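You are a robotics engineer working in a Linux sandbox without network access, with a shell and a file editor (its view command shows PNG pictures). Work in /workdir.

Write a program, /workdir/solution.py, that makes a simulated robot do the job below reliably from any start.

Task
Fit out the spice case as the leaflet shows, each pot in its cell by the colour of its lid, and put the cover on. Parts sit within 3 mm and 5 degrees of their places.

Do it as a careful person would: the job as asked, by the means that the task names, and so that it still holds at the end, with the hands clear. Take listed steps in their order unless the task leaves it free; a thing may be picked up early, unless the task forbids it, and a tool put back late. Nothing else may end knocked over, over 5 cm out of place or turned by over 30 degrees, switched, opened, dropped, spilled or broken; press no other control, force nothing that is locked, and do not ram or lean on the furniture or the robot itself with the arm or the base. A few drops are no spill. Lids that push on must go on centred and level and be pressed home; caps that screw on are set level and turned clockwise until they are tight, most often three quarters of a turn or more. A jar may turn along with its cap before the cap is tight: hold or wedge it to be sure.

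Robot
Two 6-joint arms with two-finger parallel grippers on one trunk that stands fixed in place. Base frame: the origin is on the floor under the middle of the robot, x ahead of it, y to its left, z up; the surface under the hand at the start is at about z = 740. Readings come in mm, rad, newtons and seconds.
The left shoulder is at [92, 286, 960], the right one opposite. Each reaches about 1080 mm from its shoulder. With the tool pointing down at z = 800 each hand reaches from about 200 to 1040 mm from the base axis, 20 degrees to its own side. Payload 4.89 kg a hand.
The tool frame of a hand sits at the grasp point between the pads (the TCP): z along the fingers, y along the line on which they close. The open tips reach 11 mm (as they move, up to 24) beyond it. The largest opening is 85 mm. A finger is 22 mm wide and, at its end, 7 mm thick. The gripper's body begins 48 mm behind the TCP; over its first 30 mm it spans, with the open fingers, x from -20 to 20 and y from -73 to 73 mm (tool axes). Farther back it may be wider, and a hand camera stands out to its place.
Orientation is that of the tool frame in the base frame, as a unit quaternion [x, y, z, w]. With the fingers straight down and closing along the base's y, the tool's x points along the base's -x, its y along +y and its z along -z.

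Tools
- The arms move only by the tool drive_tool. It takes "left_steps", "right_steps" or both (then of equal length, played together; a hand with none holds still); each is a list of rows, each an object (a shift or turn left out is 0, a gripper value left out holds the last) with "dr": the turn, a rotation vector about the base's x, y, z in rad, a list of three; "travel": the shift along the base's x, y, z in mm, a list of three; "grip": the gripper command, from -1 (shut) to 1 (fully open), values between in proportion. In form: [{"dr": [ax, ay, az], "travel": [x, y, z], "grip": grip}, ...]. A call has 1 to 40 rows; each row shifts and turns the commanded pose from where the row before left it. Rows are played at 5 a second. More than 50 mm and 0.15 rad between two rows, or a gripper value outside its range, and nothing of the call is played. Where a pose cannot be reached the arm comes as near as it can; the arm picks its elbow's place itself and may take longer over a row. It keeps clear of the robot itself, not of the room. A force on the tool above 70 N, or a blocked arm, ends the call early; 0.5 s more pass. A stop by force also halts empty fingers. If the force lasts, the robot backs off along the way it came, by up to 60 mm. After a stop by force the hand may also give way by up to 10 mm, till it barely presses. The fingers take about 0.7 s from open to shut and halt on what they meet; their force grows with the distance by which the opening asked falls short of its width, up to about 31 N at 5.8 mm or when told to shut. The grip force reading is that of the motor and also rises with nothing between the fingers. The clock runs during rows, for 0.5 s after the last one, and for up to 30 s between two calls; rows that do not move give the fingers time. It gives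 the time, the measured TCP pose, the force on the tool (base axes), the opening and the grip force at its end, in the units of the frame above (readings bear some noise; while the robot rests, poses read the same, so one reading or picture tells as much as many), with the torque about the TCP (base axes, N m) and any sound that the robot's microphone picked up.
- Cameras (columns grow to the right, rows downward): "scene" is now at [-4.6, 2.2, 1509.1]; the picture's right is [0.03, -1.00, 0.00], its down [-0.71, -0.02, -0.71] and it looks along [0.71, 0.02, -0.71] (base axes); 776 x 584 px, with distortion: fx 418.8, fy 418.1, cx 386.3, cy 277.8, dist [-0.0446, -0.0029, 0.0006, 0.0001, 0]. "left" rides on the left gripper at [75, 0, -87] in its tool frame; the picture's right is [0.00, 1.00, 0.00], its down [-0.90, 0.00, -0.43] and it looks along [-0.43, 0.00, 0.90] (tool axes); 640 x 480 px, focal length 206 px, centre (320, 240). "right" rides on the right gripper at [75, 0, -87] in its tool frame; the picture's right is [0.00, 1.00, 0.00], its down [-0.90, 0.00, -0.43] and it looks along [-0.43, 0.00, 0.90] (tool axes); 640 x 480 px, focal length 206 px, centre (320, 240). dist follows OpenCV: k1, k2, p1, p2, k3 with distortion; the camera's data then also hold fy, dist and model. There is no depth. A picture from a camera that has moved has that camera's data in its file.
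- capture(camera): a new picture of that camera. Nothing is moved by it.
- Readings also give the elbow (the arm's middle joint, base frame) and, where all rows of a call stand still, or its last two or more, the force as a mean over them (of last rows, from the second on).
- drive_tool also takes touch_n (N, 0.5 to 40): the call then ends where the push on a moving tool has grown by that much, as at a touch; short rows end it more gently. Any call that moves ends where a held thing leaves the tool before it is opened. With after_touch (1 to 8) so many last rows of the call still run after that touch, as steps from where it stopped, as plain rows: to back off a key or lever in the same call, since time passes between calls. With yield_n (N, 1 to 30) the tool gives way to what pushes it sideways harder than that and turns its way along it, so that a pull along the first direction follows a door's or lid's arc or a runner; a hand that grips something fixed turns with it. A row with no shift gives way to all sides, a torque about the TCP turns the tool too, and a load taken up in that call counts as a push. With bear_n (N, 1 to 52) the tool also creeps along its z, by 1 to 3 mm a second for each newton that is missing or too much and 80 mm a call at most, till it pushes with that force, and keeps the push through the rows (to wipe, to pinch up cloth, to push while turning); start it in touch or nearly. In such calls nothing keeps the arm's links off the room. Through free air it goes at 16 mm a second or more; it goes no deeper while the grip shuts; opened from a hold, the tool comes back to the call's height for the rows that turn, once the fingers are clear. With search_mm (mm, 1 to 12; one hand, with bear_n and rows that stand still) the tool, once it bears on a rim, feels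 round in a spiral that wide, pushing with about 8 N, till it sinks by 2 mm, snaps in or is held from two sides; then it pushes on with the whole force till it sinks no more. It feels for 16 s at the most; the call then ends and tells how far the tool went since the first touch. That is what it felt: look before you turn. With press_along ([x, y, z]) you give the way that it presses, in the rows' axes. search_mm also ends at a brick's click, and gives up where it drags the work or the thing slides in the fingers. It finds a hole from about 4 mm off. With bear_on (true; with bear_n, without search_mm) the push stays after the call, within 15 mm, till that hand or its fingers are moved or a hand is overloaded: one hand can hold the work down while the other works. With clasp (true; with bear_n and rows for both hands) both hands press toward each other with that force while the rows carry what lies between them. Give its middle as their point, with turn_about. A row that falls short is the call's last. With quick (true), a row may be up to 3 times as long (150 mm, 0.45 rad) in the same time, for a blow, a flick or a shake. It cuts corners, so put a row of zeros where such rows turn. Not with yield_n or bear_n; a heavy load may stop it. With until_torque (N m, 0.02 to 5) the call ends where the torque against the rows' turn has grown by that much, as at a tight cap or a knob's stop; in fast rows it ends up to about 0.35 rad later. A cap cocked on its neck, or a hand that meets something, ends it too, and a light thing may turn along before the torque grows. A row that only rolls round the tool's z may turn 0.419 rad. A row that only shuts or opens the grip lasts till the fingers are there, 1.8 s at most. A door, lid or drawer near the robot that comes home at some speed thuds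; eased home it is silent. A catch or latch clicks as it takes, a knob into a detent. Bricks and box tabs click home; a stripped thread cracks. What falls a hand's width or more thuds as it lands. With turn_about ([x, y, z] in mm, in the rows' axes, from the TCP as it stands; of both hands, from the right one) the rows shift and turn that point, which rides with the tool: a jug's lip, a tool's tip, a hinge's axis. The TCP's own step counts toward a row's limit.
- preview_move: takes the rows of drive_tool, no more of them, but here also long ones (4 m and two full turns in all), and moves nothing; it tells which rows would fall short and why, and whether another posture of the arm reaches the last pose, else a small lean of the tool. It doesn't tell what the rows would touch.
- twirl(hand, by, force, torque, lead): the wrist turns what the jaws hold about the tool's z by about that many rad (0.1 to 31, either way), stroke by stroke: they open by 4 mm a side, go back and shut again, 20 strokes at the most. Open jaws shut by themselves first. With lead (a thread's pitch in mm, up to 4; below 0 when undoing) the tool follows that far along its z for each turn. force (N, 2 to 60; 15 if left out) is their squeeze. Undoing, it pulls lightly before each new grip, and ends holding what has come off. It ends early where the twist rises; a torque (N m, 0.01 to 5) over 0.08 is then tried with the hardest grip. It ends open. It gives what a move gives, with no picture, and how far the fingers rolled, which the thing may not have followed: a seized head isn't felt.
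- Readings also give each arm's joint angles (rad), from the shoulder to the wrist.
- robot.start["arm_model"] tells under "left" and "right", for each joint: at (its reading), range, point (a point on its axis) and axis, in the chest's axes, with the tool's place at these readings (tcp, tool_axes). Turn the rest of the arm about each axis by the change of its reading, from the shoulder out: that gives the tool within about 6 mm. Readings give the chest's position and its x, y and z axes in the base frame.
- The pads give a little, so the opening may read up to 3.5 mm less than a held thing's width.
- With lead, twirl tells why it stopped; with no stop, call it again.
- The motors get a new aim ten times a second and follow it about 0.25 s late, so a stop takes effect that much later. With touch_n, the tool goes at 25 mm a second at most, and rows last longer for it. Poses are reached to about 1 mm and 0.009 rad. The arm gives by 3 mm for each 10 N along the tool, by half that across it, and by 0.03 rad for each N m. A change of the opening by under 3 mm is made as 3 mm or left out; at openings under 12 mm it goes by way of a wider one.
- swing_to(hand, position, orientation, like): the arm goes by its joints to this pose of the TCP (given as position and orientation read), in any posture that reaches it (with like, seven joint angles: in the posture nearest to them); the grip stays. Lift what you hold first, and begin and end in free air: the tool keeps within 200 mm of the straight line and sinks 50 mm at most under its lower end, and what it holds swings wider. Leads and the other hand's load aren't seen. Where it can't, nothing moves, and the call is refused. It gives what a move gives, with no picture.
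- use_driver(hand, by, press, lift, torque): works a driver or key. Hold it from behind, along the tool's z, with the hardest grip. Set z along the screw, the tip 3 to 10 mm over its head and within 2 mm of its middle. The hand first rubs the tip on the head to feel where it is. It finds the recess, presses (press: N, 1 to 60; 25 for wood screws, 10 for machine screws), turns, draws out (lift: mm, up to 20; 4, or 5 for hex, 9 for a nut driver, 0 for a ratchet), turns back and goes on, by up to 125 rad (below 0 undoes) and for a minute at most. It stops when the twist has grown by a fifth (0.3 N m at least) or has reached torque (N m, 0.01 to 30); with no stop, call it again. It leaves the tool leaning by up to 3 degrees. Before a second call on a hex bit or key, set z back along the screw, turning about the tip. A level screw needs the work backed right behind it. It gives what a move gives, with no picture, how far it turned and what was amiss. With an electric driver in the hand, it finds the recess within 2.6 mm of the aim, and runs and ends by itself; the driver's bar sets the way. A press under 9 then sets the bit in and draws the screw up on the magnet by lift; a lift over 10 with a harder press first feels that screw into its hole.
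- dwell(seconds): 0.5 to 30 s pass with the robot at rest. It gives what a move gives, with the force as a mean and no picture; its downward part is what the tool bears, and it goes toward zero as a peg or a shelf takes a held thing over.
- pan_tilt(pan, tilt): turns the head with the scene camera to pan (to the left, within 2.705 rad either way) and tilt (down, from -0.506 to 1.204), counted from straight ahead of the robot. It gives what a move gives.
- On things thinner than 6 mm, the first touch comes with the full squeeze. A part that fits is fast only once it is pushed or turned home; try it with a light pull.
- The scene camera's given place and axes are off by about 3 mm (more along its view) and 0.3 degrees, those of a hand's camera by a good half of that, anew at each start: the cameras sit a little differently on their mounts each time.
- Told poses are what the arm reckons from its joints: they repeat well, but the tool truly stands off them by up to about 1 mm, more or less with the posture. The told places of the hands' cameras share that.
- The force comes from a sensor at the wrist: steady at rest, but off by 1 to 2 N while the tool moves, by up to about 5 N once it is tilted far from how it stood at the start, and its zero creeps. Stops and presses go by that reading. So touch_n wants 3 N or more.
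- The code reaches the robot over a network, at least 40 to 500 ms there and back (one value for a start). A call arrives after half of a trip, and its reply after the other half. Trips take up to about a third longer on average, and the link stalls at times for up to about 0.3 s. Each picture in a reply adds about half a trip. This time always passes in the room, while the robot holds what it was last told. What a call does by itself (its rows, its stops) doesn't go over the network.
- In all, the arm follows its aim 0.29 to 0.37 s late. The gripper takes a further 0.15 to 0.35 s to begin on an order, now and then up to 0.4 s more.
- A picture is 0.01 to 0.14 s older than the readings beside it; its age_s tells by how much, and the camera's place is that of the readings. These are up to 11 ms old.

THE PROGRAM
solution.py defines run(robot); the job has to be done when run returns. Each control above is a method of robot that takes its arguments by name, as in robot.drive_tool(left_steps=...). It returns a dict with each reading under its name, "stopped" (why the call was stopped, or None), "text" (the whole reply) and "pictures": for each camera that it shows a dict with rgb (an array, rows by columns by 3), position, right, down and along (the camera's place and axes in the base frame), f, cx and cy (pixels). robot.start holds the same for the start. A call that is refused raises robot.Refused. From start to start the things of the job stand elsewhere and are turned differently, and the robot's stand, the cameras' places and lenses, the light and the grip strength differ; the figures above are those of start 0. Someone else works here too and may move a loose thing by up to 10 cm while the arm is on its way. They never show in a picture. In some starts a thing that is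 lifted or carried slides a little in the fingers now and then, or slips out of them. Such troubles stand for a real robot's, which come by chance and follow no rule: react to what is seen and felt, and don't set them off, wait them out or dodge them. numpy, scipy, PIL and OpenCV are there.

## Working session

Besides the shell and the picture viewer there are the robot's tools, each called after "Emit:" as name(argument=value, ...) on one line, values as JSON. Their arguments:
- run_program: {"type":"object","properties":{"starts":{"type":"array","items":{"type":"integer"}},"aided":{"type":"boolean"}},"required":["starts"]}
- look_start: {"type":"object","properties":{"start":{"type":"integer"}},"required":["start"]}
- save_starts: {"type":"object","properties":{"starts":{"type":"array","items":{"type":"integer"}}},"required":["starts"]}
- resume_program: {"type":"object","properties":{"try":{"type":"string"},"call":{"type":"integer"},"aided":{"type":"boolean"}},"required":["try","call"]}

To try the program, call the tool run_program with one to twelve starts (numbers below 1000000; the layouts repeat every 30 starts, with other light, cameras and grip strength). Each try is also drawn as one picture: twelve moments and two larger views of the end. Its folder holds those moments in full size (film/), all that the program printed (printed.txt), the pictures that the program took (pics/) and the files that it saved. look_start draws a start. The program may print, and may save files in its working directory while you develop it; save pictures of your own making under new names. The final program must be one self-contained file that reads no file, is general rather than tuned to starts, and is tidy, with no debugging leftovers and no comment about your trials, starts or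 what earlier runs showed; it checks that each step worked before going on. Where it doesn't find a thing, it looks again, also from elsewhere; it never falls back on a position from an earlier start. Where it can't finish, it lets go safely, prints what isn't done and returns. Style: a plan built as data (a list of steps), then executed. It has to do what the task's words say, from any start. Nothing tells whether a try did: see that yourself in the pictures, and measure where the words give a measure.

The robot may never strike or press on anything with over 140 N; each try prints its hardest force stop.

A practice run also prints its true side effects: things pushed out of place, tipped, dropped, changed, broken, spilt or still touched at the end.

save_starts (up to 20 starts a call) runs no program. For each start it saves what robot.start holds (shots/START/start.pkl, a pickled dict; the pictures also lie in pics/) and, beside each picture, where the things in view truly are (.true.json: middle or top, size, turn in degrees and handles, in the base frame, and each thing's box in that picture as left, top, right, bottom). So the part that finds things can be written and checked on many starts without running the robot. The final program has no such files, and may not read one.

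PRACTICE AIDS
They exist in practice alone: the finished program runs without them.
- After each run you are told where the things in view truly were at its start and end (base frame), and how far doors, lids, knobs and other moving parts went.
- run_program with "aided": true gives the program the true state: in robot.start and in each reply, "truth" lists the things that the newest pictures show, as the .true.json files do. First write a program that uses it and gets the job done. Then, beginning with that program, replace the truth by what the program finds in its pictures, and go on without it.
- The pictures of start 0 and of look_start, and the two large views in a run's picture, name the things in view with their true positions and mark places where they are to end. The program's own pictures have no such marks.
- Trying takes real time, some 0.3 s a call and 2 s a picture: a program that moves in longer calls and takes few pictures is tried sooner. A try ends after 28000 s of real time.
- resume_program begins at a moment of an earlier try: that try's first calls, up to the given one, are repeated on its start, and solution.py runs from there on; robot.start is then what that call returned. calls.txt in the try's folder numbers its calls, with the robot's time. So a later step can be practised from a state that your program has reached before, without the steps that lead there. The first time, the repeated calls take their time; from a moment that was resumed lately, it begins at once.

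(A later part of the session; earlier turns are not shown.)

```bash
cd /workdir && cat src/1_parts.py
```

```text
"""Fit out the spice case: dividers, pots by lid colour, vanilla tube, cover.

Every part has a small solid model.  Parts are found by matching that model in the pictures,
and are measured again in the hand, together with the case, before they are felt into place.
Lengths are in mm, angles in degrees, poses are 4 x 4 matrices in the base frame.
"""
from collections import Counter
from contextlib import suppress
from copy import copy
from dataclasses import dataclass, replace
from functools import cache
from itertools import cycle, dropwhile, islice, product

import cv2
import numpy as np
from numpy.linalg import inv, norm
from scipy.spatial.transform import Rotation


# ---------------------------------------------------------------- geometry

def pose(x=0.0, y=0.0, z=0.0, yaw=0.0, pitch=0.0, roll=0.0):
    matrix = np.eye(4)
    matrix[:3, :3] = Rotation.from_euler("ZYX", [yaw, pitch, roll], degrees=True).as_matrix()
    matrix[:3, 3] = x, y, z
    return matrix


def apply(matrix, points):
    return np.asarray(points, float) @ matrix[:3, :3].T + matrix[:3, 3]


def shifted(matrix, x=0.0, y=0.0, z=0.0):
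    moved = matrix.copy()
    moved[:3, 3] += x, y, z
    return moved


def nudge(step, pivot=(0, 0, 0)):
    """The motion given by three shifts and a rotation vector (rad) about a pivot."""
    matrix = np.eye(4)
    matrix[:3, :3] = Rotation.from_rotvec(step[3:6]).as_matrix()
    matrix[:3, 3] = step[:3] + np.asarray(pivot) - matrix[:3, :3] @ pivot
    return matrix


def turned(matrix, pivot, yaw=0.0, pitch=0.0, roll=0.0):
    """A pose turned about its own axes through a pivot."""
    return matrix @ pose(*pivot, yaw, pitch, roll) @ pose(*np.negative(pivot))


def wrap(angle, period=360.0):
    return (angle + period / 2) % period - period / 2


def yaw_of(matrix):
    return np.degrees(np.arctan2(matrix[1, 0], matrix[0, 0]))


def slant_of(matrix):
    return np.degrees(np.arccos(np.clip(matrix[2, 2], -1, 1)))


def turn_between(start, end):
    return Rotation.from_matrix(end[:3, :3] @ start[:3, :3].T).as_rotvec()


def apart(one, other):
    """The level distance between two poses."""
    return norm(one[:2, 3] - other[:2, 3])


def unit(vectors):
    return vectors / np.maximum(norm(vectors, axis=-1, keepdims=True), 1e-9)


def ramp(value, low, high):
    return np.clip((value - low) / (high - low), 0, 1)


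def square_grid(centre, half, step):
    line = np.arange(-int(half / step), int(half / step) + 1) * step
    return np.dstack(np.meshgrid(line + centre[0], line + centre[1]))


class Solid:
    """A box or, with an axis, the cylinder inscribed in that box."""

    def __init__(self, x, y, z, axis=None):
        low, high = np.sort(np.array([x, y, z], float)).T
        self.middle, self.half, self.axis = (low + high) / 2, (high - low) / 2, axis
        self.across = [i for i in range(3) if i != axis]

    def entry(self, eye, rays, grow=0.0):
        """The multiple of each ray at which it enters the solid; infinite where it misses."""
        start, half = eye - self.middle, self.half + grow
        rays = np.where(np.abs(rays) < 1e-9, 1e-9, rays)
        first, second = (-half - start) / rays, (half - start) / rays
        near, far = np.minimum(first, second).max(1), np.maximum(first, second).min(1)
        if self.axis is not None:
            origin, flat, radius = start[self.across], rays[:, self.across], half[self.across[0]]
            a, b = (flat ** 2).sum(1), flat @ origin
            root = np.sqrt(np.maximum(b * b - a * (origin @ origin - radius ** 2), 0))
            near, far = np.maximum(near, (-b - root) / a), np.minimum(far, (-b + root) / a)
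        return np.where((near < far) & (far > 0), near, np.inf)

    def distance(self, points):
        """How far points lie outside the solid; negative inside."""
        beyond = np.abs(points - self.middle) - self.half
        if self.axis is not None:
            radial = norm((points - self.middle)[..., self.across], axis=-1)
            beyond = np.stack([radial - self.half[self.across[0]], beyond[..., self.axis]], -1)
        return norm(np.maximum(beyond, 0), axis=-1) + np.minimum(beyond.max(-1), 0)

    def line(self, offset, along, outward, spacing, least=3):
        """Rows of point, tangent and outward direction along a straight edge."""
        count, tangent = max(least, int(2 * self.half[along] / spacing)), np.eye(3)[along]
        steps = np.linspace(-1, 1, count + 2)[1:-1, None] * self.half[along]
        points = self.middle + offset + steps * tangent
        return np.hstack(np.broadcast_arrays(points, tangent, outward))

    def box_edges(self, eye, up, shape):
        """The edges that show from the eye.  Sides seen at a grazing angle mirror the table."""
        axes = np.eye(3)
        for (i, j), a, b in product(((0, 1), (0, 2), (1, 2)), (-1, 1), (-1, 1)):
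            faces = np.array([a * axes[i], b * axes[j]])
            offset = faces.sum(0) * self.half
            sight = faces @ (eye - self.middle - offset)
            if not shape.top_only and sight.max() > 0:
                rows = self.line(offset, 3 - i - j, faces.sum(0), shape.spacing)
                showing = unit(eye - rows[:, :3]) @ faces.T - shape.gloss * (1 - faces @ up)
                yield rows[(showing.max(1) > 0.25) & (showing.min(1) < 0)]
            elif shape.top_only and faces[1, 2] > 0 and sight[1] > 0:
                if i == 0 and sight[0] > 0:   # an end that shows stands out by its lower edge
                    offset[2] -= shape.ends[a > 0]
                least = 12 if sight[0] < 0 else 3
                yield self.line(offset, 3 - i - j, faces[0], shape.spacing, least)

    def cylinder_edges(self, eye, shape):
        """The rims and flanks that show from the eye."""
        axes = np.eye(3)
        (u, v), radius = axes[self.across], self.half[self.across[0]]
        angles = np.arange(0, 2 * np.pi, shape.spacing / radius)[:, None]
        radial = np.cos(angles) * u + np.sin(angles) * v
        sight = (eye - self.middle)[self.across]
        for cap in (axes[self.axis], -axes[self.axis]):
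            points, outward = self.middle + cap * self.half + radius * radial, cap + radial
            keep = ((eye - points) @ cap > 0) != (((eye - points) * radial).sum(1) > 0)
            if shape.top_only:
                facing, outward = radial[:, self.across] @ unit(sight), outward - radial
                keep = keep & (np.abs(facing) > 0.6) if cap @ self.middle > 0 else facing > 0.6
            yield np.hstack([points, np.cross(cap, radial), outward])[keep]
        for side in (-1, 1) if norm(sight) > 1.5 * radius else ():
            angle = np.arctan2(sight[1], sight[0]) + side * np.arccos(radius / norm(sight))
            outward = np.cos(angle) * u + np.sin(angle) * v
            yield self.line(radius * outward, self.axis, outward, shape.spacing)

    def edges(self, eye, up, shape):
        boxy = self.axis is None
        return self.box_edges(eye, up, shape) if boxy else self.cylinder_edges(eye, shape)


def block(length, width, z, x=0.0, y=0.0):
    return Solid((x - length / 2, x + length / 2), (y - width / 2, y + width / 2), z)


def disc(radius, z):
    return Solid((-radius, radius), (-radius, radius), z, axis=2)


def roller(x, radius):
    return Solid(x, (-radius, radius), (0, 2 * radius), axis=0)


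def walls(length, width, thickness, z):
    return [wall for side in (-0.5, 0.5) for wall in (
        block(length, thickness, z, y=side * (width - thickness)),
        block(thickness, width, z, x=side * (length - thickness)))]


def between_slots(half, slots, width=9.0):
    """The stretches of a board of this half length that its slots leave standing."""
    ends = [-half] + [at + side * width for at in sorted(slots) for side in (-0.5, 0.5)] + [half]
    return list(zip(ends[::2], ends[1::2]))


# ---------------------------------------------------------------- colours
# All of these take pictures whose channels are divided by those of the table top.

def redness(rgb):
    return (rgb[..., 0] - rgb[..., 1]) / (rgb[..., 0] + 0.15)


def dark_wood(rgb):
    return ramp(redness(rgb), 0.08, 0.18) * ramp(rgb[..., 0], 1.1, 0.85)


def light_wood(rgb):
    yellowish = ramp(rgb[..., 2] - rgb[..., 1], 0.12, 0.04)
    brown = ramp(redness(rgb), 0.07, 0.15) * ramp(redness(rgb), 0.46, 0.38)
    return brown * yellowish * ramp(rgb[..., 0], 0.7, 1.45)


def tints(rgb):
    return rgb[..., ::2] / (rgb[..., 1:2] + 1e-3) - 1


def lit_table(rgb):
    return (np.abs(tints(rgb)).max(-1) < 0.052) & (rgb[..., 1] > 0.47)


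def bare_table(rgb):
    """The table top, also in the shade, where it is a deeper green."""
    deeper = -tints(rgb).min(-1) - 0.35 * ramp(rgb[..., 1], 1.0, 0.5)
    return (ramp(tints(rgb).max(-1), 0.09, 0.05) * ramp(deeper, 0.14, 0.07)
            * ramp(rgb[..., 1], 0.2, 0.3))


def unlike_table(rgb):
    return ramp(tints(rgb).max(-1), 0.02, 0.06)


def silver(rgb):
    return ramp(tints(rgb).min(-1), 0.02, 0.08) * ramp(rgb[..., 1], 0.55, 0.9)


def vanilla(rgb):
    return ramp(rgb[..., 1], 0.9, 0.55) * ramp(rgb[..., 2] - rgb[..., 1], -0.06, 0.02)


def dark_tone(rgb):
    return rgb[..., 0] - 2 * rgb[..., 1]


def light_tone(rgb):
    return 2 * rgb[..., 0] - 1.2 * rgb[..., 1] - 0.4 * rgb[..., 2]


def silver_tone(rgb):
    return 2 * rgb[..., 2] + 0.3 * rgb[..., 0] - 2.15 * rgb[..., 1]


def cap_tone(rgb):
    """Silver is less green than the table and brighter than the case; its glints count little."""
    red, green, blue = np.moveaxis(rgb, -1, 0)
    greyness = (blue + np.minimum(red, 1.25 * green)) / (green + 0.025)
    return 1.1 * greyness + np.minimum(blue, 0.85) + 0.15 * blue


def behind_glass(rgb):
    return ramp(dark_tone(rgb), -1.2, -0.6)


LID_COLOURS = {
    "red": (1.13, 0.30, 0.25), "orange": (1.45, 0.75, 0.36), "yellow": (1.47, 1.15, 0.32),
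    "green": (0.45, 0.79, 0.50), "teal": (0.37, 0.81, 0.97), "blue": (0.28, 0.52, 1.13),
    "purple": (0.66, 0.40, 0.98), "pink": (1.45, 0.86, 1.18), "brown": (0.74, 0.46, 0.33),
    "black": (0.27, 0.25, 0.30), "grey": (0.83, 0.77, 0.93), "white": (1.45, 1.30, 1.50),
}


def lid_mismatch(rgb, colour, shade=0.1):
    """How unlike a lid a pixel is, in standard deviations; shade and glare count little."""
    mean, white = np.array(LID_COLOURS[colour]), np.array(LID_COLOURS["white"])
    glare = 0.12 * (white * (mean / white).max() - mean)
    spread = ((0.04 + 0.1 * mean.std()) ** 2 * np.eye(3) + shade ** 2 * np.outer(mean, mean)
              + np.outer(glare, glare) + 0.08 ** 2)
    whiten = np.linalg.cholesky(inv(spread))
    return norm((rgb - mean.astype(np.float32)) @ whiten.astype(np.float32), axis=-1)


# ---------------------------------------------------------------- the parts
# A part's frame lies in the middle of its foot, with x along its length and z up.

TABLE, TABLE_SIZE = 740.0, (730, 1290)
FLOOR, RIM, LINER = 8.0, 36.0, 44.0           # heights of the case's floor, outer wall and liner
LONG_SLOTS, SHORT_SLOTS = (47.5, -5.5, -58.5), (-53.0, 0.0, 53.0)
CELL_ROWS, CELL_COLUMNS = (74.0, 21.0, -32.0), (-79.5, -26.5, 26.5, 79.5)
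TUBE_ROW, CRADLE = -79.5, 39.0
RACK, REST = 18.0, 12.0                       # how high racks and rest hold dividers and tube
RACK_TOP = 28.0


@dataclass(eq=False)
class Patch:
    """An area that stands out from its surroundings, seen in a level plane at some height."""
    likeness: object
    solids: list
    height: float


@dataclass(eq=False)
class Shape:
    kind: str
    solids: list                # what is opaque and in the way
    outline: list               # the solids whose edges are measured
    tone: object                # falls on crossing those edges outward
    patches: list               # what it is first found by
    period: float               # the turn after which it looks the same; 0 if it is round
    top_only: bool = False
    spacing: float = 3.0
    levels: tuple = (0,)        # the heights over the table at which it may wait
    glass: tuple = ()           # solids that are in the way but hide nothing
    weight: float = 1.0         # makes up for being hard to see, or easy to imagine
    gloss: float = 0.0          # how readily its upright sides mirror the table
    ends: tuple = (36, 36)      # how far the two ends of a board reach down
    stray: "Stray" = None       # the same part after a fall

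    @property
    def extent(self):
        """Half its length and half its width."""
        return np.max([np.abs(solid.middle) + solid.half for solid in self.solids], 0)[:2]

    @property
    def footprint(self):
        """Points that fill its ground plan, just over its foot."""
        plan = square_grid((0, 0), self.extent[0], 4).reshape(-1, 2)
        gap = np.min([solid.distance(np.insert(plan, 2, solid.middle[2], 1))
                      for solid in self.solids], 0)
        return np.insert(plan[gap <= 0], 2, 4, 1)


@dataclass(eq=False)
class Stray(Shape):
    """The shape of a part that may lie anyhow, in the frame that it has when it lies flat."""
    standing: np.ndarray = None     # the frame of the upright part
    pivot: tuple = ()               # the middle of what it is found by
    attitudes: tuple = ((),)        # the turns about that in which it is tried
    likenesses: tuple = ((),)       # the turns about that which leave it the same
    colour: object = None           # what its outline is filled with, if unlike its first patch


ROLLS = tuple((0, 0, roll) for roll in range(0, 360, 2))


def case_shape():
    outer = walls(228, 217, 8, (0, RIM))
    liner = [block(212, 4, (0, LINER), y=-98.5)]
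    liner += [Solid(x, (96.5, 100.5), (0, LINER)) for x in between_slots(106, SHORT_SLOTS)]
    liner += [Solid((102 * side, 106 * side), y, (0, LINER))
              for side in (-1, 1) for y in between_slots(100.5, LONG_SLOTS)]
    solids = outer + liner + [block(228, 217, (0, FLOOR))]
    patches = [Patch(dark_wood, solids, RIM), Patch(dark_wood, outer + liner, RIM)]
    return Shape("case", solids, outer + liner, dark_tone, patches, 180)


def flat_divider_shape(upper, lower):
    """A divider on its face, its top edge toward y, made of these stretches of either half."""
    solids = [Solid(x, (0, 18), (0, 8)) for x in upper]
    solids += [Solid(x, (-18, 0), (0, 8)) for x in lower]
    face = Patch(light_wood, [block(2 * np.max(upper), 32, (0, 8))], 4)
    return Stray("flat divider", solids, solids, light_tone, [face], 180, gloss=0.45,
                 standing=pose(0, -18, 4, roll=-90), pivot=(0, 0, 4), attitudes=ROLLS[::15],
                 likenesses=((), (0, 180)))


def long_divider_shape():
    stretches = between_slots(105.4, SHORT_SLOTS, 10.6)
    teeth = [Solid(x, (-4, 4), (0, 36)) for x in stretches]
    return Shape("long divider", teeth + [block(211, 8, (0, 18))], teeth, light_tone,
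                 [Patch(light_wood, teeth, 36)], 180, top_only=True, spacing=2, levels=(RACK, 0),
                 stray=flat_divider_shape(stretches, [(-105.4, 105.4)]))


def short_divider_shape():
    board = [block(162.5, 8, (0, 36))]
    solids = [block(162.5, 8, (18, 36)), Solid((-72.75, 81.25), (-4, 4), (0, 36))]
    feet = between_slots(77, (-26.5, 26.5), 10.6)
    return Shape("short divider", solids, board, light_tone, [Patch(light_wood, board, 36)], 180,
                 top_only=True, spacing=2, levels=(RACK, 0), ends=(18, 36),
                 stray=flat_divider_shape([(-81.25, 81.25)], feet))


def pot_shape(colour):
    def likeness(rgb):
        return ramp(lid_mismatch(rgb, colour), 3.5, 1.5)

    def tone(rgb):
        return -0.08 * lid_mismatch(rgb, colour, 0.2)

    blot = Patch(likeness, [Solid((4.5, 42.5), (-19, 19), (0, 42), axis=2)], 21)
    attitudes = ((0, -90), (0, 90), *product(range(0, 360, 30), (-60, -30, 0, 30, 60)))
    lying = Stray("lying pot", [roller((-33, 33), 21)], [roller((14, 33), 21)], tone, [blot], 0,
                  spacing=1.5, standing=pose(-33, 0, 21, pitch=90), pivot=(23.5, 0, 21),
                  attitudes=attitudes, likenesses=ROLLS)
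    lid = [disc(20.8, (46, 65.6))]
    return Shape("pot", lid + [disc(20.4, (0, 46))], lid, tone, [Patch(likeness, lid, 65)], 0,
                 spacing=1.5, stray=lying)


def pot_foot_shape():
    foot = [disc(20.5, (1, 6))]
    return Shape("pot foot", foot + [disc(20.4, (1, 46))], foot, silver_tone, [], 0, spacing=1)


def tube_shape():
    caps = [roller((-95.8, -79.8), 12), roller((79.8, 95.8), 12)]
    patches = [Patch(silver, caps, 12), Patch(vanilla, [roller((-78, 78), 10)], 12)]
    looks = "tube", [roller((-95.8, 95.8), 12)], caps, cap_tone, patches, 180, True, 1
    stray = Stray(*looks, standing=pose(), pivot=(0, 0, 12), likenesses=ROLLS,
                  attitudes=tuple(product([0], range(-30, 31, 6))))
    return Shape(*looks, levels=(REST, 0), weight=1.5, stray=stray)


def cover_shape():
    frame, knob = walls(222, 211, 4, (0, 12)), [disc(13.6, (57, 73.5))]
    patches = [Patch(behind_glass, frame, 6), Patch(dark_wood, knob, 70)]
    looks = "cover", frame + knob + [disc(9, (48, 57))], frame + knob, dark_tone
    glass, slopes = (block(222, 211, (0, 48)),), range(-36, 37, 6)
    stray = Stray(*looks, [Patch(dark_wood, [disc(15, (57, 73.5))], 65)], 0, glass=glass,
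                  weight=6, standing=pose(), pivot=(0, 0, 65), colour=behind_glass,
                  attitudes=tuple(product(range(0, 180, 5), slopes, slopes)))
    return Shape(*looks, patches, 180, glass=glass, stray=stray)


@dataclass(eq=False)
class Thing:
    name: str
    shape: Shape
    pose: np.ndarray = None     # None while its place is not known
    fitted: bool = False        # it sits in the case
    inspected: bool = False     # it is known how high it lies, and which way round
    misses: tuple = ()          # the poses in which a hand has just failed to grip it
    last_seen: np.ndarray = None

    @property
    def is_stray(self):
        return isinstance(self.shape, Stray)

    @property
    def spine(self):
        """Points along the middles of its solids."""
        return apply(self.pose, [solid.middle + k * solid.half * (1, 0, 0)
                                 for solid in self.shape.solids for k in (-0.7, 0, 0.7)])

    def lose(self):
        if self.pose is not None:
            self.last_seen, self.pose = self.pose, None

    def as_stray(self, roll=0):
        """An upright thing in the shape that it has after a fall, maybe rolled over."""
        stray = self.shape.stray
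        place = turned(self.pose @ inv(stray.standing), stray.pivot, roll=roll)
        return Thing(self.name, stray, place)

    def move_to(self, place, riders=()):
        for rider in riders:
            rider.pose = place @ inv(self.pose) @ rider.pose
        self.pose = place

    def entry(self, eye, rays, grow=0.0, solids=None):
        local, rays = apply(inv(self.pose), eye), rays @ self.pose[:3, :3]
        return np.min([solid.entry(local, rays, grow) for solid in solids or self.shape.solids], 0)

    def distance(self, points, glazed=True):
        local = apply(inv(self.pose), points)
        solids = (*self.shape.solids, *(self.shape.glass if glazed else ()))
        return np.min([solid.distance(local) for solid in solids], 0)

    def covers(self, points, margin=0.0):
        """Whether points lie within its ground plan."""
        local = np.abs(apply(inv(self.pose), points))[..., :2]
        return (local < self.shape.extent + margin).all(-1)
```

```bash
cd /workdir && cat util.py | head -60; cat runs/042_start27/pics/006_right.json; grep -l -i leaflet t*.py
```

```text
import numpy as np, cv2, pickle, json
def load(s): return pickle.load(open(f'/workdir/shots/{s}/start.pkl','rb'))
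def project(c,P):
    P=np.asarray(P,float); d=P-np.asarray(c['position'])
    z=d@np.asarray(c['along']); x=d@np.asarray(c['right'])/z; y=d@np.asarray(c['down'])/z
    if c.get('dist') is not None:
        k1,k2,p1,p2,k3=c['dist']; r=x*x+y*y; k=1+k1*r+k2*r*r+k3*r**3
        x,y=x*k+2*p1*x*y+p2*(r+2*x*x), y*k+p1*(r+2*y*y)+2*p2*x*y
    return np.stack([c['cx']+c['f']*x,c['cy']+c.get('fy',c['f'])*y],-1)
def ortho(c,z,x0,x1,y0,y1,res):
    xs=np.arange(x1,x0,-res); ys=np.arange(y1,y0,-res)
    X,Y=np.meshgrid(xs,ys,indexing='ij')
    uv=project(c,np.stack([X,Y,np.full_like(X,z)],-1)).astype(np.float32)
    return cv2.remap(c['rgb'],uv[...,0],uv[...,1],cv2.INTER_CUBIC)
def truth(s):
    seen={}
    for c in ('scene','left','right'):
        for t in json.load(open(f'/workdir/shots/{s}/pics/000_{c}.true.json'))['things']:
            seen[(t['name'],tuple(t.get('centre',[])))]=t
    return list(seen.values())
def save(p,im): cv2.imwrite(p,im[...,::-1] if im.ndim==3 else im)
def loadpic(p):
    c=json.load(open(p.replace('.png','.json')))
    c={k:(np.array(v) if isinstance(v,list) else v) for k,v in c.items()}
    c['rgb']=cv2.imread(p)[...,::-1].copy(); return c
def plane(c,o,u,v,u0,u1,v0,v1,k=6,gamma=0.65,grid=10):
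    """rectify to plane o+a*u+b*v, a to the right, b up; tick marks"""
    A,Bv=np.meshgrid(np.arange(u0,u1,1/k),np.arange(v1,v0,-1/k))
    P=np.asarray(o,float)+A[...,None]*np.asarray(u)+Bv[...,None]*np.asarray(v)
    uv=project(c,P).astype(np.float32)
    im=cv2.remap(c['rgb'],uv[...,0],uv[...,1],cv2.INTER_CUBIC)
    im=(255*(im/255.)**gamma).astype(np.uint8)
    for a in range(int(np.ceil(u0/grid))*grid,int(u1),grid):
        for b in range(int(np.ceil(v0/grid))*grid,int(v1),grid):
            cv2.circle(im,(int((a-u0)*k),int((v1-b)*k)),1,(0,255,255),-1)
        if a%(2*grid)==0: cv2.putText(im,str(a),(int((a-u0)*k)-8,12),0,0.4,(0,0,255),1)
    for b in range(int(np.ceil(v0/grid))*grid,int(v1),grid): cv2.putText(im,str(b),(0,int((v1-b)*k)+4),0,0.4,(0,0,255),1)
    return im
def ax(d): return np.array([np.cos(np.radians(d)),np.sin(np.radians(d)),0])
Z=np.array([0,0,1.])
def lib():
    import types,glob,sys
    m=types.ModuleType('sol'); sys.modules['sol']=m
    src=''.join(open(f).read() for f in sorted(glob.glob('/workdir/src/*.py')))
    open('/tmp/sol.py','w').write(src)
    exec(compile(src,'/tmp/sol.py','exec'),m.__dict__); return m
def draw(S,view,things,k=2,others=None,label=False):
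    im=cv2.resize(np.clip(view.rgb*np.array([140,155,130]),0,255).astype(np.uint8),None,fx=k,fy=k,interpolation=cv2.INTER_CUBIC)
    for t in things:
        if t.pose is None: continue
        P,_,_=S.visible_edges(view,t,things if others is None else others)
        for p in (view.project(P)+0.5)*k-0.5:
            cv2.circle(im,(int(round(p[0])),int(round(p[1]))),0 if k<3 else 1,(255,0,255) if t.shape.kind!='pot' else (0,255,255),-1)
        if label and len(P): cv2.putText(im,t.name[:6],tuple(int(a) for a in view.project(P).mean(0)*k),0,0.35,(255,255,255),1)
    return im

def put_state(S,b,st):
    ts=[b.case]+b.parts
    for t,(p,f,h) in zip(ts,st['things']): t.pose,t.fitted,t.inspected=p,f,h
    for a,(m,h,g,aim,*fg) in zip(b.arms,st['arms']): a.first_grip=fg[0] if fg else g; a.mount[:]=m; a.held=None if h is None else ts[h]; a.grip=g; a.aim=aim
{"position": [713.9, -182.0, 1004.8], "right": [-0.1523, 0.9883, 0.0007], "down": [0.7858, 0.1206, 0.6066], "along": [0.5994, 0.0929, -0.795], "f": 206.3, "cx": 320.0, "cy": 240.0, "age_s": 0.083}
```

```bash
cd /workdir && cat src/3_arm.py
```

```text
# ---------------------------------------------------------------- moving
# A hand's frame is its tool frame turned upright: z points back up the fingers, x away from the
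# camera, and the fingers close along y.

UPRIGHT = np.diag([-1.0, 1.0, -1.0, 1.0])
FAST, STEADY, SLOW, CREEP = 45, 22, 12, 3     # mm a row
CLEAR = TABLE + 96                            # whatever is carried passes above this
HOVER = TABLE + 125                           # the empty hand travels above this
FOREARM = 85                                  # the room that the forearm's end needs around it


class Trouble(Exception):
    """Something went wrong that a fresh look and another try may mend."""


def fingertip(opening):
    """How far the fingers reach beyond the grasp point."""
    return np.interp(opening, (24, 40, 60, 85), (24, 22.5, 19, 11))


def tip_points(opening):
    outer = opening / 2 + 5
    return list(product((-11, 0, 11), (-outer, outer), [2 - fingertip(opening)]))


def hand_points(opening):
    """Points on the outside of fingers, knuckles, body and camera."""
    tip, inner = -fingertip(opening), opening / 2
    profile = [(0, 0), (7, 0), (0, 15), (9, 15), (0, 37), (14, 37), (33, 45)]
    points = [(x, side * (inner + y), tip + z)
              for (y, z), x, side in product(profile, (-11, 0, 11), (-1, 1))]
    points += product((-20, 20), (-70, -35, 0, 35, 70), (48, 63, 78))
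    points += product((-42, 42), (-30, 0, 30), (80, 100, 120))
    return np.array(points + list(product((-95, -55), (-22, 0, 22), (75, 105))))


def rows_through(poses):
    """Rows from pose to pose, in the robot's steps of 0.1 mm and 0.01 degrees so that no
    remainders add up."""
    turns = [np.zeros(3)] + [turn_between(start, end) for start, end in zip(poses, poses[1:])]
    turns = np.radians(np.diff(np.degrees(np.cumsum(turns, 0)).round(2), axis=0))
    shifts = np.diff(np.array(poses)[:, :3, 3].round(1), axis=0)
    return [{"travel": shift, "dr": turn} for shift, turn in zip(shifts.tolist(), turns.tolist())]


class Arm:
    def __init__(self, robot, side, readings):
        self.robot, self.side, self.readings = robot, side, readings
        model = robot.start["arm_model"][side]
        joints, across = np.array(model["point"]), np.array(model["axis"][1])
        flat = joints - np.outer(joints @ across, across)
        self.shoulder = joints[0] + robot.start["chest position"]
        self.offset = (model["tcp"] - joints[0]) @ across
        self.length = norm(flat[3] - flat[1]) + norm(flat[4] - flat[3])
        self.wrist = (joints[6] - joints[5]) @ model["axis"][5]
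        self.crank = (joints[4] - joints[5]) @ across
        self.tool = (model["tcp"] - joints[5]) @ model["tool_axes"][2]
        self.home = pose(330, self.shoulder[1] * 1.2, TABLE + 260)
        self.hand = self.read_hand()
        self.aim = self.hand                  # the pose that the arm was last told
        self.camera_poses = []                # its camera's, in the hand's frame
        self.mount = np.zeros(6)              # how its camera truly sits, against what is told
        self.held = None                      # the thing in the fingers
        self.first_grip = self.grip = None    # its pose in the hand when it was taken, and now

    def read_hand(self):
        tool = pose(*self.readings[self.side + "_position"])
        tool[:3, :3] = Rotation.from_quat(self.readings[self.side + "_orientation"]).as_matrix()
        return tool @ UPRIGHT

    def note_camera(self, camera):
        """Take the hand's pose from that of its camera, which is told more finely."""
        self.camera_poses.append(inv(self.read_hand()) @ camera)
        self.hand = camera @ inv(np.mean(self.camera_poses, 0))

    def hold(self, thing, place):
        """Note that a thing is in the fingers, and where it is."""
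        self.held, thing.pose, thing.fitted = thing, place, False
        self.first_grip = self.grip = inv(self.hand) @ place

    @property
    def sag(self):
        """How far the held thing seems to have slid down."""
        return max((self.hand @ (self.first_grip - self.grip))[2, 3], 0)

    @property
    def opening(self):
        return self.readings[self.side + "_grip_width"]

    @property
    def force(self):
        return np.array(self.readings[self.side + "_wrist_force"])

    @property
    def moment(self):
        return np.array(self.readings[self.side + "_moment"])

    def posture(self, hand):
        """The heading of the arm, the length that it has to spare, and the twist of its wrist."""
        x, y, z = hand[:3, 3] + self.tool * hand[:3, 2] - self.shoulder
        out = np.sqrt(max(x * x + y * y - self.offset ** 2, 1.0))
        heading = np.arctan2(y, x) - np.arctan2(self.offset, out)
        ahead = np.array([np.cos(heading), np.sin(heading), 0])
        link = unit(np.cross((-ahead[1], ahead[0], 0), hand[:3, 2]))
        spare = self.length - norm(out * ahead + (0, 0, z) - abs(self.wrist) * link)
        twist = np.arctan2(-link @ hand[:3, 1], link @ hand[:3, 0])
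        return np.degrees(heading), spare, np.degrees(twist)

    def forearm(self, hand):
        """Points along the joint at the forearm's end."""
        across = pose(yaw=self.posture(hand)[0])[:3, 1]
        link = unit(np.cross(across, hand[:3, 2]))
        end = apply(hand, (0, 0, self.tool)) - abs(self.wrist) * link
        return end + np.outer((0, 0.5, 1), self.crank * across)

    def reaches(self, hand, margin=6.0):
        _, spare, twist = self.posture(hand)
        return margin < spare < self.length - 160 and abs(twist) < 155

    def within_reach(self, hand, margin=2.0):
        """The pose, drawn toward the shoulder as far as is needed to reach it."""
        for _ in range(8):
            lack = margin - self.posture(hand)[1]
            if lack > 0:
                hand = shifted(hand, *lack * unit(self.shoulder[:2] - hand[:2, 3]))
        return hand

    def path(self, start, end, pace):
        """Poses along a straight move that turns the wrist the way its joint allows."""
        def numbers(hand):
            yaw, pitch, roll = Rotation.from_matrix(hand[:3, :3]).as_euler("ZYX", degrees=True)
            heading = self.posture(hand)[0]
            return np.array([*hand[:3, 3], heading + wrap(yaw - heading), pitch, roll])

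        first, last = numbers(start), numbers(end)
        count = int(max(norm((last - first)[:3]) / pace, norm((last - first)[3:]) / 7)) + 1
        return [self.within_reach(pose(*row)) for row in np.linspace(first, last, count + 1)[1:]]

    def order(self, control, **arguments):
        try:
            reply = control(**arguments)
        except self.robot.Refused as refusal:
            raise Trouble(f"the {self.side} arm refused a move: {refusal}") from refusal
        self.readings.update(reply)
        self.hand = self.read_hand()
        return reply["stopped"]

    def drive(self, rows, **options):
        stopped = self.order(self.robot.drive_tool, **{self.side + "_steps": rows}, **options)
        if self.held:
            self.held.pose = self.hand @ self.grip
            if self.opening < 3 or "left the" in (stopped or ""):
                lost, self.held, self.aim = self.held, None, self.hand
                lost.lose()
                raise Trouble(f"the {lost.name} slipped out of the fingers")
        return stopped

    def move(self, *waypoints, pace=FAST, opening=None, touch=None, settle=0, **options):
        """Go through the waypoints.  With touch (N), return whether a touch ended the move."""
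        poses = [self.aim]
        for waypoint in waypoints:
            poses += self.path(poses[-1], waypoint, pace)
        poses += poses[-1:] * settle
        rows = rows_through(poses)
        if opening is not None:
            rows[0]["grip"] = opening / 42.5 - 1
        if touch:
            options["touch_n"] = touch
        stopped = None
        while rows and not stopped:
            stopped = self.drive(rows[:40], **options)
            del rows[:40]
        self.aim = self.stopping_place(poses) if stopped else poses[-1]
        astray = norm((self.hand - self.aim)[:3, 3])
        touched = bool(stopped and touch and "as was asked" in stopped)
        if astray > 4 and not touched:
            self.aim = self.hand
        if (stopped or astray > 8) and not touched:
            raise Trouble(stopped or f"the {self.side} arm fell short of its aim")
        return touched

    def stopping_place(self, poses):
        """The pose on a path that lies nearest to the hand."""
        here, nearest = self.hand, []
        for start, end in zip(poses, poses[1:]):
            step = np.concatenate([(end - start)[:3, 3], 100 * turn_between(start, end)])
            gone = np.concatenate([(here - start)[:3, 3], 100 * turn_between(start, here)])
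            step *= np.clip(gone @ step / max(step @ step, 1e-9), 0, 1)
            place = nudge(step / (1, 1, 1, 100, 100, 100), start[:3, 3]) @ start
            nearest.append((norm(gone - step), place))
        return min(nearest, key=lambda pair: pair[0])[1]

    def set_opening(self, opening):
        self.drive([{"grip": min(opening, 85) / 42.5 - 1}])

    def grasp(self, hand, width):
        """Ease the open fingers to a pose, and shut them on something of a width."""
        opening = self.opening
        if self.move(hand, pace=5, touch=5):
            raise Trouble("the fingers met something on their way")
        self.set_opening(0)
        if abs(self.opening - width) > 3.6:
            self.set_opening(max(opening, self.opening + 8))
            raise Trouble("the fingers did not get hold of it")

    def travel(self, target, opening=None):
        """Take the empty hand to a pose, over everything on the table."""
        if self.aim[2, 3] < HOVER - 15:
            self.move(shifted(self.aim, z=HOVER - self.aim[2, 3]), pace=STEADY)
        self.move(self.within_reach(target), opening=opening, settle=2)

    def park(self):
        """Take the hand home; if it is stuck high in the air, by way of its joints."""
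        try:
            if norm((self.aim - self.home)[:3, 3]) > 20:
                self.travel(self.home)
        except Trouble:
            if self.hand[2, 3] < HOVER + 50:
                raise
            self.order(self.robot.swing_to, hand=self.side, position=self.home[:3, 3].tolist(),
                       orientation=[0, 1, 0, 0],
                       like=list(self.robot.start[self.side + "_joint angles"]))
            self.aim = self.hand
```

```bash
cd /workdir && sed -n 1,480p src/4_job.py
```

```text
# ---------------------------------------------------------------- the job

LEAFLET = (("red", "orange", "yellow", "green"),       # the lids from above, back row first
           ("teal", "blue", "purple", "pink"),
           ("brown", "black", "grey", "white"))
LEAFLET_FOOT = 90                                      # how far beyond the table's middle it stands


@dataclass
class Grip:
    """How the fingers take hold of one kind of part."""
    width: float                # between the fingers
    opening: float              # of the fingers as they come down
    tips: float                 # the height on the part that the fingertips reach down to
    turns: tuple                # the turns that leave it the same
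    places: tuple               # where along it the fingers may take it after a fall
    tilts: tuple                # and how the hand may then be tilted

    def hand(self, x, turn, tilt):
        """The hand's pose in the part's frame."""
        pads = pose(x, 0, self.tips + 8 + abs(tilt) / 10, turn, tilt)
        return pads @ pose(z=fingertip(self.width) - 8)


@dataclass
class Handling(Grip):
    """How one kind of part is gripped and brought home."""
    seatings: tuple             # the turns in which it may be put into the case
    easy_tilt: float            # the tilt for reach beyond which a change of hands is better
    most_tilt: float
    length: float               # half of it, where its ends have to meet the case
    entry: float                # how far over its seat it begins to engage
    clearance: float            # by how much it may be off there
    home: float                 # from how far over its seat nothing can stop it any more
    play: tuple                 # how far it may have shifted in the fingers
    slack: float = 3            # how far along it may lie from its place once it is in the case
    ledge: tuple = ()           # how far inward, back and up from its seat it is pressed level
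    catches: tuple = ()         # heights over its seat at which it may catch, and if by its sides

    @property
    def pivot(self):
        return 0, 0, self.tips + 12


ALONG = (0, -20, 20, -40, 40, -60, 60, -75, 75, -95, 95)
DIVIDER = dict(width=8, opening=22, tips=14, places=ALONG, tilts=(0, -20, 20), clearance=0.5,
               home=6, play=(8, 0.4, 3, 0.003, 0.04, 0.005))
HANDLING = {
    "long divider": Handling(
        turns=(0, 180), seatings=(0, 180), easy_tilt=20, most_tilt=35, length=105, entry=44,
        ledge=(0, 10, 36), catches=((44, True), (36, True), (28, False)), **DIVIDER),
    "short divider": Handling(
        turns=(0,), seatings=(0,), easy_tilt=17, most_tilt=30, length=81, entry=36,
        ledge=(11, -10, 36), catches=((36, True), (28, False), (18, False)), **DIVIDER),
    "pot": Handling(
        width=42, opening=56, tips=43, turns=tuple(range(0, 360, 15)), places=(0,),
        tilts=(0, -20, 20, -45, 45, 60), seatings=(45, 135, 225, 315), easy_tilt=10, most_tilt=25,
        length=0, entry=36, clearance=1.2, home=22, play=(4, 0.7, 3, 0.003, 0.01, 1e-4)),
    "tube": Handling(
        width=24, opening=36, tips=7, turns=(0, 180), places=ALONG, tilts=(0,), seatings=(0, 180),
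        easy_tilt=10, most_tilt=35, length=75, entry=14, clearance=1.0, home=5,
        play=(10, 1, 3, 1e-4, 0.03, 0.01), slack=7, ledge=(0, 0, 0)),
    "cover": Handling(
        width=28, opening=50, tips=52, turns=(0, 180), places=(0,), tilts=(0,), seatings=(0, 180),
        easy_tilt=10, most_tilt=35, length=110, entry=8, clearance=0.7, home=2.5,
        play=(3, 1, 3, 0.01, 0.03, 0.05)),
}
WALL_GRIP = Grip(width=12, opening=26, tips=20, turns=(0, 180), places=(-26, 26), tilts=(0,))
# Further grips after a fall, each with the frame that it is given in and the attitude in which
# the thing is then laid on the table.
LYING_GRIPS = {
    "lying pot": (
        (Grip(42, 55, 8, (0, 180), (0, -19, 19), (0, -25, 25, -45, 45)), pose(), pose()),
        (Grip(66, 79, 8, (90, 270), (0,), (0,)), pose(), pose())),
    "flat divider": (
        (Grip(36, 48, -10, (0, 180), ALONG, (0,)), pose(), pose()),
        (Grip(36, 46, 1.5, (0, 180), ALONG, (0,)), pose(), pose()),
        (Grip(8, 22, 18, (0, 180), ALONG, (0,)), pose(0, 18, 4, roll=90), pose(z=15, roll=-55))),
}


@dataclass
class Step:
    part: str
    place: np.ndarray           # in the case's frame


def build_plan():
    """The leaflet's steps in their order."""
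    plan = [Step("long divider", pose(0, y, FLOOR)) for y in LONG_SLOTS]
    plan += [Step("short divider", pose(x, 18.75, FLOOR, 90)) for x in SHORT_SLOTS]
    plan += [Step(colour + " pot", pose(x, y, FLOOR))
             for y, row in zip(CELL_ROWS, LEAFLET) for x, colour in zip(CELL_COLUMNS, row)]
    return plan + [Step("tube", pose(0, TUBE_ROW, CRADLE)), Step("cover", pose(0, 0, RIM))]


@dataclass
class Carry:
    """One way to take a thing from where it is to a place."""
    arm: Arm
    width: float
    opening: float
    pick: np.ndarray            # the hand's pose in the thing's frame
    hold: np.ndarray            # the same once the fingers have squared it up
    turn: float = 0.0           # which of its like turns that frame is given
    seating: float = 0.0        # the turn in which it is put down
    cost: float = 0.0
    attitude: np.ndarray = None     # how the thing is laid down, if this is no grip from its top
    spot: np.ndarray = None         # where it is laid, if it cannot be righted from this grip


def at_height(matrix, z):
    return shifted(matrix, z=z - matrix[2, 3])


def backed_off(hand, way):
    """A hand's pose raised so that its fingers slide along what is between them."""
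    across = hand[:3, 1]
    return shifted(hand, *way * unit((0, 0, 1) - across[2] * across))


def hover_over(thing):
    return max(HOVER, thing.pose[2, 3] + 95)


class Bench:
    """The robot, and what it knows of the things on the table."""

    def __init__(self, robot, plan):
        self.robot, self.plan = robot, plan
        readings = dict(robot.start)
        self.arms = [Arm(robot, side, readings) for side in ("left", "right")]
        shapes = {shape.kind: shape for shape in (
            long_divider_shape(), short_divider_shape(), tube_shape(), cover_shape())}
        shapes.update({colour + " pot": pot_shape(colour) for colour in LID_COLOURS})
        self.shapes, self.case = shapes, Thing("case", case_shape())
        self.parts = [Thing(step.part, shapes[step.part]) for step in plan]
        self.table = None
        self.head_mount = np.zeros(6)
        self.overview = []                    # the views of the last survey
        self.vacated = []                     # where the held thing could be put back

    @property
    def things(self):
        return [thing for thing in [self.case] + self.parts if thing.pose is not None]

    @property
    def fitted(self):
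        return [part for part in self.parts if part.fitted]

    @property
    def far_limit(self):
        return self.table.pose[0, 3] + LEAFLET_FOOT

    def take_over(self, arm):
        """Give one arm the room over the table."""
        for other in self.arms:
            if other is not arm:
                other.park()

    def look(self, arm=None):
        """A new view from a hand, or from the head."""
        camera = arm.side if arm else "scene"
        picture = self.robot.capture(camera=camera)["pictures"][camera]
        if not arm:
            return View(picture, self.table, self.head_mount)
        view = View(picture, self.table, arm.mount, arm.opening)
        arm.note_camera(view.told)
        return view

    def look_from(self, arm, hand, opening=None):
        self.take_over(arm)
        arm.travel(hand, opening)
        return self.look(arm)

    def look_round(self, arm, hand):
        """Views of what is beneath a hand's pose from three sides."""
        heading = arm.posture(hand)[0]
        return [self.look_from(arm, pose(*hand[:3, 3], heading + turn), 85)
                for turn in (-105, 0, 105)]

    def nearest_arm(self, place):
        return min(self.arms, key=lambda arm: norm(arm.shoulder - place[:3, 3]))

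    # ------------------------------------------------------------ finding things

    def find_case(self, shift):
        """Find table and case, and learn from the case how each camera truly sits."""
        self.take_over(None)
        if shift:
            self.robot.pan_tilt(pan=shift / 400, tilt=0.75)
        picture = self.robot.capture(camera="scene")["pictures"]["scene"]
        self.table = find_table(picture, self.head_mount)
        if not self.table:
            raise Trouble("the table is not in sight")
        scene, middle = View(picture, self.table, self.head_mount), self.table.pose[:2, 3]
        score, guess = search([scene], self.case.shape, TABLE, middle, 600, step=4)[0]
        if score < 0.15:
            raise Trouble("the case is not in sight")
        self.case.inspected = False
        for arm in sorted(self.arms, key=lambda arm: norm(arm.shoulder - guess[:3, 3])):
            high = pose(*guess[:2, 3] + (0, shift / 2), HOVER + 70, arm.posture(guess)[0], -12)
            views = [self.look_from(arm, high, 85)]
            views += self.look_round(arm, at_height(high, HOVER - 12 + abs(shift) / 2))
            if not self.case.inspected:
                self.face_case(views, guess)
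            self.case.pose = at_height(self.case.pose, TABLE)
            fit(views, self.case, reaches=(14, 8, 8, 5, 3, 2, 2, 2), calibrate=True)
            if min(fit([view], self.case, play=[1e-4] * 6, reaches=(2,)) for view in views) < 0.45:
                arm.mount[:] = 0
                raise Trouble("the views of the case do not agree")
            guess = self.case.pose
        self.take_over(None)
        scene, rough = self.look(), Thing("case", self.case.shape, self.case.pose)
        if fit([scene], rough, reaches=(8, 5, 3, 2)) > 0.4:
            error = (self.case.pose - rough.pose)[:3, 3]
            self.head_mount[:3] += error @ scene.camera[:3, :3]

    def face_case(self, views, guess):
        """Settle which side of the case is its front, by its proportions and its slots."""
        place = search(views, self.case.shape, TABLE, guess[:2, 3], 130, step=2)[0][1]
        ranking = []
        for turn in (0, 90, 180, 270):
            self.case.pose = place @ pose(yaw=turn)
            support = fit(views[:1], self.case, reaches=(8, 5, 3, 2))
            ranking.append((slot_darkness(views, self.case.pose) + support, self.case.pose))
        ranking = best_first(ranking)
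        if ranking[0][0] < ranking[1][0] + 0.05:
            raise Trouble("it is not clear which side of the case is its front")
        self.case.pose, self.case.inspected = ranking[0][1], True

    def is_covered(self, below=CLEAR - 25):
        """Whether the cover is over the case; by default, so low that their edges run together."""
        return any(part.name == "cover" and part.covers(self.case.pose[:3, 3])
                   and part.pose[2, 3] < below for part in self.things)

    def track_case(self, *views):
        """Bring the case, and what sits in it, up to date with new views."""
        if self.is_covered():
            return True
        case, before, fitted = self.case, self.case.pose, self.fitted
        dividers = [part for part in fitted
                    if "divider" in part.name and not self.is_covered(np.inf)]

        def attempt(start):
            case.move_to(at_height(start, TABLE), fitted)
            start, hiding = case.pose, [thing for thing in self.things if thing not in dividers]
            support = fit(views, case, hiding[1:], (3, 3, 0.3, 1e-4, 1e-4, 0.02), riders=dividers)
            found = case.pose
            case.move_to(start, dividers)
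            return support, found

        support, found = attempt(before)
        if support < 0.8:
            rim = replace(case.shape, patches=case.shape.patches[1:])
            yaws = yaw_of(before) + np.arange(-40, 41, 2.0)
            for _, guess in search(views, rim, TABLE, before[:2, 3], 140, yaws, 2, 3):
                rival = attempt(guess)
                if rival[0] > support + 0.05:
                    support, found = rival
        case.move_to(found if support > 0.5 else before, fitted)
        return support > 0.5

    def survey(self, shift):
        """Look over the whole table with all cameras and find every part that is still loose."""
        x, y = self.table.pose[:2, 3]
        views = []
        for arm, (back, out) in product(self.arms, ((250, 130), (80, 320), (250, 430))):
            aside = np.sign(arm.shoulder[1]) * out + shift
            hand = pose(x - back - abs(shift) / 3, y + aside, TABLE + 290, pitch=-8)
            views.append(self.look_from(arm, hand, 85))
        self.take_over(None)
        self.overview = views + [self.look()]
        if not self.track_case(*views):
            raise Trouble("the case is not where it was")
        loose = [part for part in self.parts if not part.fitted]
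        plain = [part for part in loose if not part.misses and not part.is_stray]
        for part in loose:
            part.lose()
            part.shape, part.inspected = self.shapes[part.name], False
        self.pick_out(plain, 0.25)
        self.pick_out(plain, 0.2)
        for part in sorted(loose, key=plain.__contains__):
            if part.pose is None:
                self.seek(part)
        self.pick_out(loose, 0.1)

    def pick_out(self, parts, least):
        """Find in the overview those of some parts that stand upright and show with some merit."""
        def way_gone(part, seen):
            return np.inf if part.last_seen is None else norm((seen.pose - part.last_seen)[:3, 3])

        def claimant(seen):
            alike = [part for part in parts if part.pose is None and part.shape is seen.shape]
            return min(alike, key=lambda part: way_gone(part, seen), default=None)

        missing, found = [part for part in parts if part.pose is None], []
        searches = [(shape, self.table.pose, 680, 2 * count + 1, None)
                    for shape, count in Counter(part.shape for part in missing).items()]
        searches += [(part.shape, part.last_seen, 2, 1, [yaw_of(part.last_seen)])
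                     for part in missing if part.last_seen is not None]
        for shape, centre, radius, count, yaws in searches:
            for merit, seen in sightings(self.overview, shape, centre[:2, 3], radius, count,
                                         self.things, step=3, reach=3, yaws=yaws):
                unmoved = way_gone(claimant(seen), seen) < 6
                if merit + 0.12 * unmoved > least:
                    found.append((merit + unmoved, seen))
        for _, seen in best_first(found):
            if claimant(seen) and self.has_room(seen, self.things):
                claimant(seen).pose = seen.pose

    def strays(self, views, part, centre, radius, count, step, reach):
        """Where and how a missing part may lie, by some views; each sighting with its merit."""
        others = self.things
        alike = [other for other in others[1:] if other.shape.tone is part.shape.tone]
        views, shape = [view.without(alike) for view in views], self.shapes[part.name]
        cells = [self.case.pose @ pose(x, y, FLOOR) for x, y in product(CELL_COLUMNS, CELL_ROWS)]
        found = stray_sightings(views, shape, centre[:2, 3], radius, count, others, step, reach,
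                                cells if shape.kind == "pot" else ())
        return [(merit, seen) for merit, seen in found
                if merit > 0.1 and self.has_room(seen, others)]

    def hunches(self, part):
        """Places that are worth a close look for a missing part, the likeliest first."""
        if part.last_seen is not None:
            yield part.last_seen
        for centre, radius in (part.last_seen, 200), (self.table.pose, 680):
            if centre is not None:
                for _, seen in self.strays(self.overview, part, centre, radius, 5, 4, 3):
                    yield seen.pose

    def seek(self, part):
        """Find a part that may lie anyhow, by looking closely wherever it might be."""
        part.lose()
        visited, found = [], [(0.2, None)]
        for place in self.hunches(part):
            while len(visited) < 6 and all(apart(place, other) > 50 for other in visited):
                visited.append(place)
                over = pose(min(place[0, 3], self.table.pose[0, 3]), place[1, 3], HOVER + 35)
                views = self.look_round(self.nearest_arm(place), over)
                for merit, seen in self.strays(views, part, place, 110, 3, 2.5, 5)[:1]:
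                    if apart(seen.pose, place) <= 50:
                        found = best_first(found + [(merit, seen)])
                    place = seen.pose
            if found[0][0] > 0.27:
                break
        if found[0][1]:
            self.adopt(part, found[0][1])

    def adopt(self, part, seen):
        """Take a sighting for a part; what nearly stands as usual, or lies flat, does so."""
        stray, plain = seen.shape, self.shapes[part.name]
        part.shape, part.pose, part.inspected = stray, seen.pose, True
        rests = [(plain, stray.standing, level) for level in plain.levels] + [(stray, pose(), 0)]
        for shape, frame, level in () if self.case.covers(seen.pose[:3, 3]) else rests:
            place = pose(z=TABLE + level, yaw=yaw_of(seen.pose @ frame)) @ inv(frame)
            x, y, _ = apply(seen.pose, stray.pivot) - apply(place, stray.pivot)
            resting = Thing(part.name, stray, shifted(place, x, y))
            if (slant_of(seen.pose @ frame) < (12 if plain.period else 22)
                    and np.abs(resting.spine - seen.spine)[:, 2].max() < 5):
                part.shape, part.pose, part.inspected = shape, resting.pose @ frame, shape is stray
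                return

    def has_room(self, thing, others):
        """Whether a thing can be where it is seen: over the table, not afloat, clear of others."""
        height = thing.pose[2, 3] - thing.shape.extent[1] * abs(thing.pose[2, 1]) - TABLE
        borne = height < RACK_TOP + 4 or any(other.covers(thing.spine).any() for other in others)
        return (borne and self.table.covers(thing.pose[:3, 3])
                and not any(overlap(thing, other) for other in others))

    def confirm(self, views, thing):
        """Measure a loose thing in close views; look round it if it is no longer there."""
        shape, others = thing.shape, [other for other in self.things if other is not thing]
        near = yaw_of(thing.pose) + np.arange(-6, 7, 1.5) if shape.period else None
        rounds = (12 * len(views), len(views), 1, near), (140, 4, 2, None)
        if thing.is_stray:
            play, rounds = (*(3 - 2.5 * np.abs(thing.pose[2, :3])), 0.02, 0.02, 0.02), ()
            if fit(views, thing, others, play, (6, 3, 2, 2), shape.pivot) > 0.35:
                return
        levels = sorted(np.add(TABLE, shape.levels), key=lambda z: abs(z - thing.pose[2, 3]))
        for radius, count, step, yaws in rounds:
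            for merit, seen in sightings(views, shape, thing.pose[:2, 3], radius, count, others,
                                         step, 8, yaws, levels[:len(views)]):
                unmoved = norm((seen.pose - thing.pose)[:3, 3]) < 3
                if merit + 0.06 * unmoved > 0.16 and self.has_room(seen, others):
                    turn = yaw_of(seen.pose) - yaw_of(thing.pose)
                    thing.pose = seen.pose @ pose(yaw=wrap(turn, shape.period or 1e-6) - turn)
                    return
        thing.misses += (thing.pose,)
        thing.lose()
        raise Trouble(f"the {thing.name} is not where it was")

    def inspect(self, thing):
        """See from the side how high a long thing lies, which way up, and which way round."""
        arm = self.nearest_arm(thing.pose)
        heading = arm.posture(thing.pose)[0]
        yaw = heading + wrap(yaw_of(thing.pose) + 90 - heading, 180)
        over = pose(*thing.pose[:2, 3], hover_over(thing), yaw)
        tilt = pose(pitch=0 if arm.reaches(over) else -15)
        views = [self.look_from(arm, over @ pose(-50) @ tilt)]
        for back in (0, -140):
            views.append(self.look_from(arm, over @ pose(-back) @ tilt))
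            self.confirm(views, thing)
            turned_round = Thing(thing.name, thing.shape, thing.pose @ pose(yaw=180))
            upside_down, verdict = thing.as_stray(180), 1
            if "divider" in thing.name:
                if evidence(views, thing, (upside_down, thing.as_stray()), self.things) > 0.5:
                    return self.adopt(thing, upside_down)
            if thing.name == "short divider":
                verdict = evidence(views, thing, (thing, turned_round), self.things)
            if abs(verdict) > 0.5:
                thing.pose, thing.inspected = (thing if verdict > 0 else turned_round).pose, True
                return None
        thing.misses += (thing.pose,)
        raise Trouble("the ends of a short divider cannot be told apart")

    # ------------------------------------------------------------ choosing how

    def seen_through(self, points):
        """The share of some points behind which a view of the survey shows the bare table."""
        return np.max([bare_table(view.colours(points)) * view.shows(points)
                       for view in self.overview], 0).mean()

    def has_way(self, thing, shift, margin):
        """Whether the room that a thing would newly take up after a shift is free."""
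        points = apply(thing.pose, thing.shape.footprint) + shift
        fresh = points[~thing.covers(points, (8, 3))]
        return not len(fresh) or (
            all(other.distance(fresh).min() > margin for other in self.things if other is not thing)
            and (fresh[:, 2].min() > TABLE + 55 or self.seen_through(fresh) > 0.9))

    def room(self, hand, opening, thing):
        """The least gap between a hand at a pose and all things but one."""
        points = apply(hand, hand_points(opening))
        return min([other.distance(points).min() for other in self.things
                    if other is not thing and apart(other.pose, hand) < 320], default=50)

    def allows(self, arm, hand, opening, thing):
        """Whether an arm can come down to a pose, clear of the things, the table and, where
        the hand is tilted, the leaflet on the far half of the table."""
        (camera, wrist), forearm = apply(hand, [(-95, 0, 75), (0, 0, 150)]), arm.forearm(hand)
        return (camera[2] > TABLE + 30 and wrist[0] < max(hand[0, 3] + 30, self.far_limit)
                and arm.reaches(hand) and arm.reaches(shifted(hand, z=30), 2)
                and apply(hand, hand_points(opening))[:, 2].min() > TABLE
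                and self.room(hand, opening, thing) > 1
                and all(other.distance(forearm).min() > FOREARM for other in self.things
                        if other is not thing))

    def ledge(self, how, goal):
        """Where, near its place, a part can rest on the case without catching anywhere."""
        place, (inward, back, up) = inv(self.case.pose) @ goal, how.ledge or (0, 0, 0)
        return self.case.pose @ shifted(place, -np.copysign(inward, place[0, 3] - 1), back, up)

    def plan_carry(self, arm, thing, start, goal, seatings):
        """The plainest grip with which an arm can take a thing at start and put it at goal."""
        how = HANDLING[thing.shape.kind]
        flips = (0, 180) if len(how.turns) == 1 else (0,)
        leans = (0, -4, 4, -8, 8) if "divider" in thing.name else (0,)

        def strain(hand, part):
            raised = shifted(hand, z=CLEAR - part[2, 3])
            if not (arm.reaches(hand) and arm.reaches(raised)):
                return np.inf
            _, spare, twist = arm.posture(raised)
            return (twist / 100) ** 2 + ramp(spare, 20, 0)

        best, least, stops = None, np.inf, (goal, self.ledge(how, goal))
        tilts = sorted(range(-how.most_tilt, how.most_tilt + 1, 5), key=abs)
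        for tilt, flip in product(tilts, flips):
            tilt_cost = max(tilt, -1.08 * tilt)       # with the camera low, it sees less
            if least < tilt_cost:
                break
            hold = how.hand(0, flip, tilt)
            put_cost, seating = min(
                (max(strain(at @ pose(yaw=turn) @ hold, at) for at in stops), turn)
                for turn in seatings)
            for turn, lean in product(how.turns, leans) if put_cost < np.inf else ():
                pick = pose(z=5, roll=lean) @ pose(z=-5) @ hold
                hand = start @ pose(yaw=turn) @ pick
                cost = tilt_cost + 4 * abs(lean) + put_cost + strain(hand, start)
```

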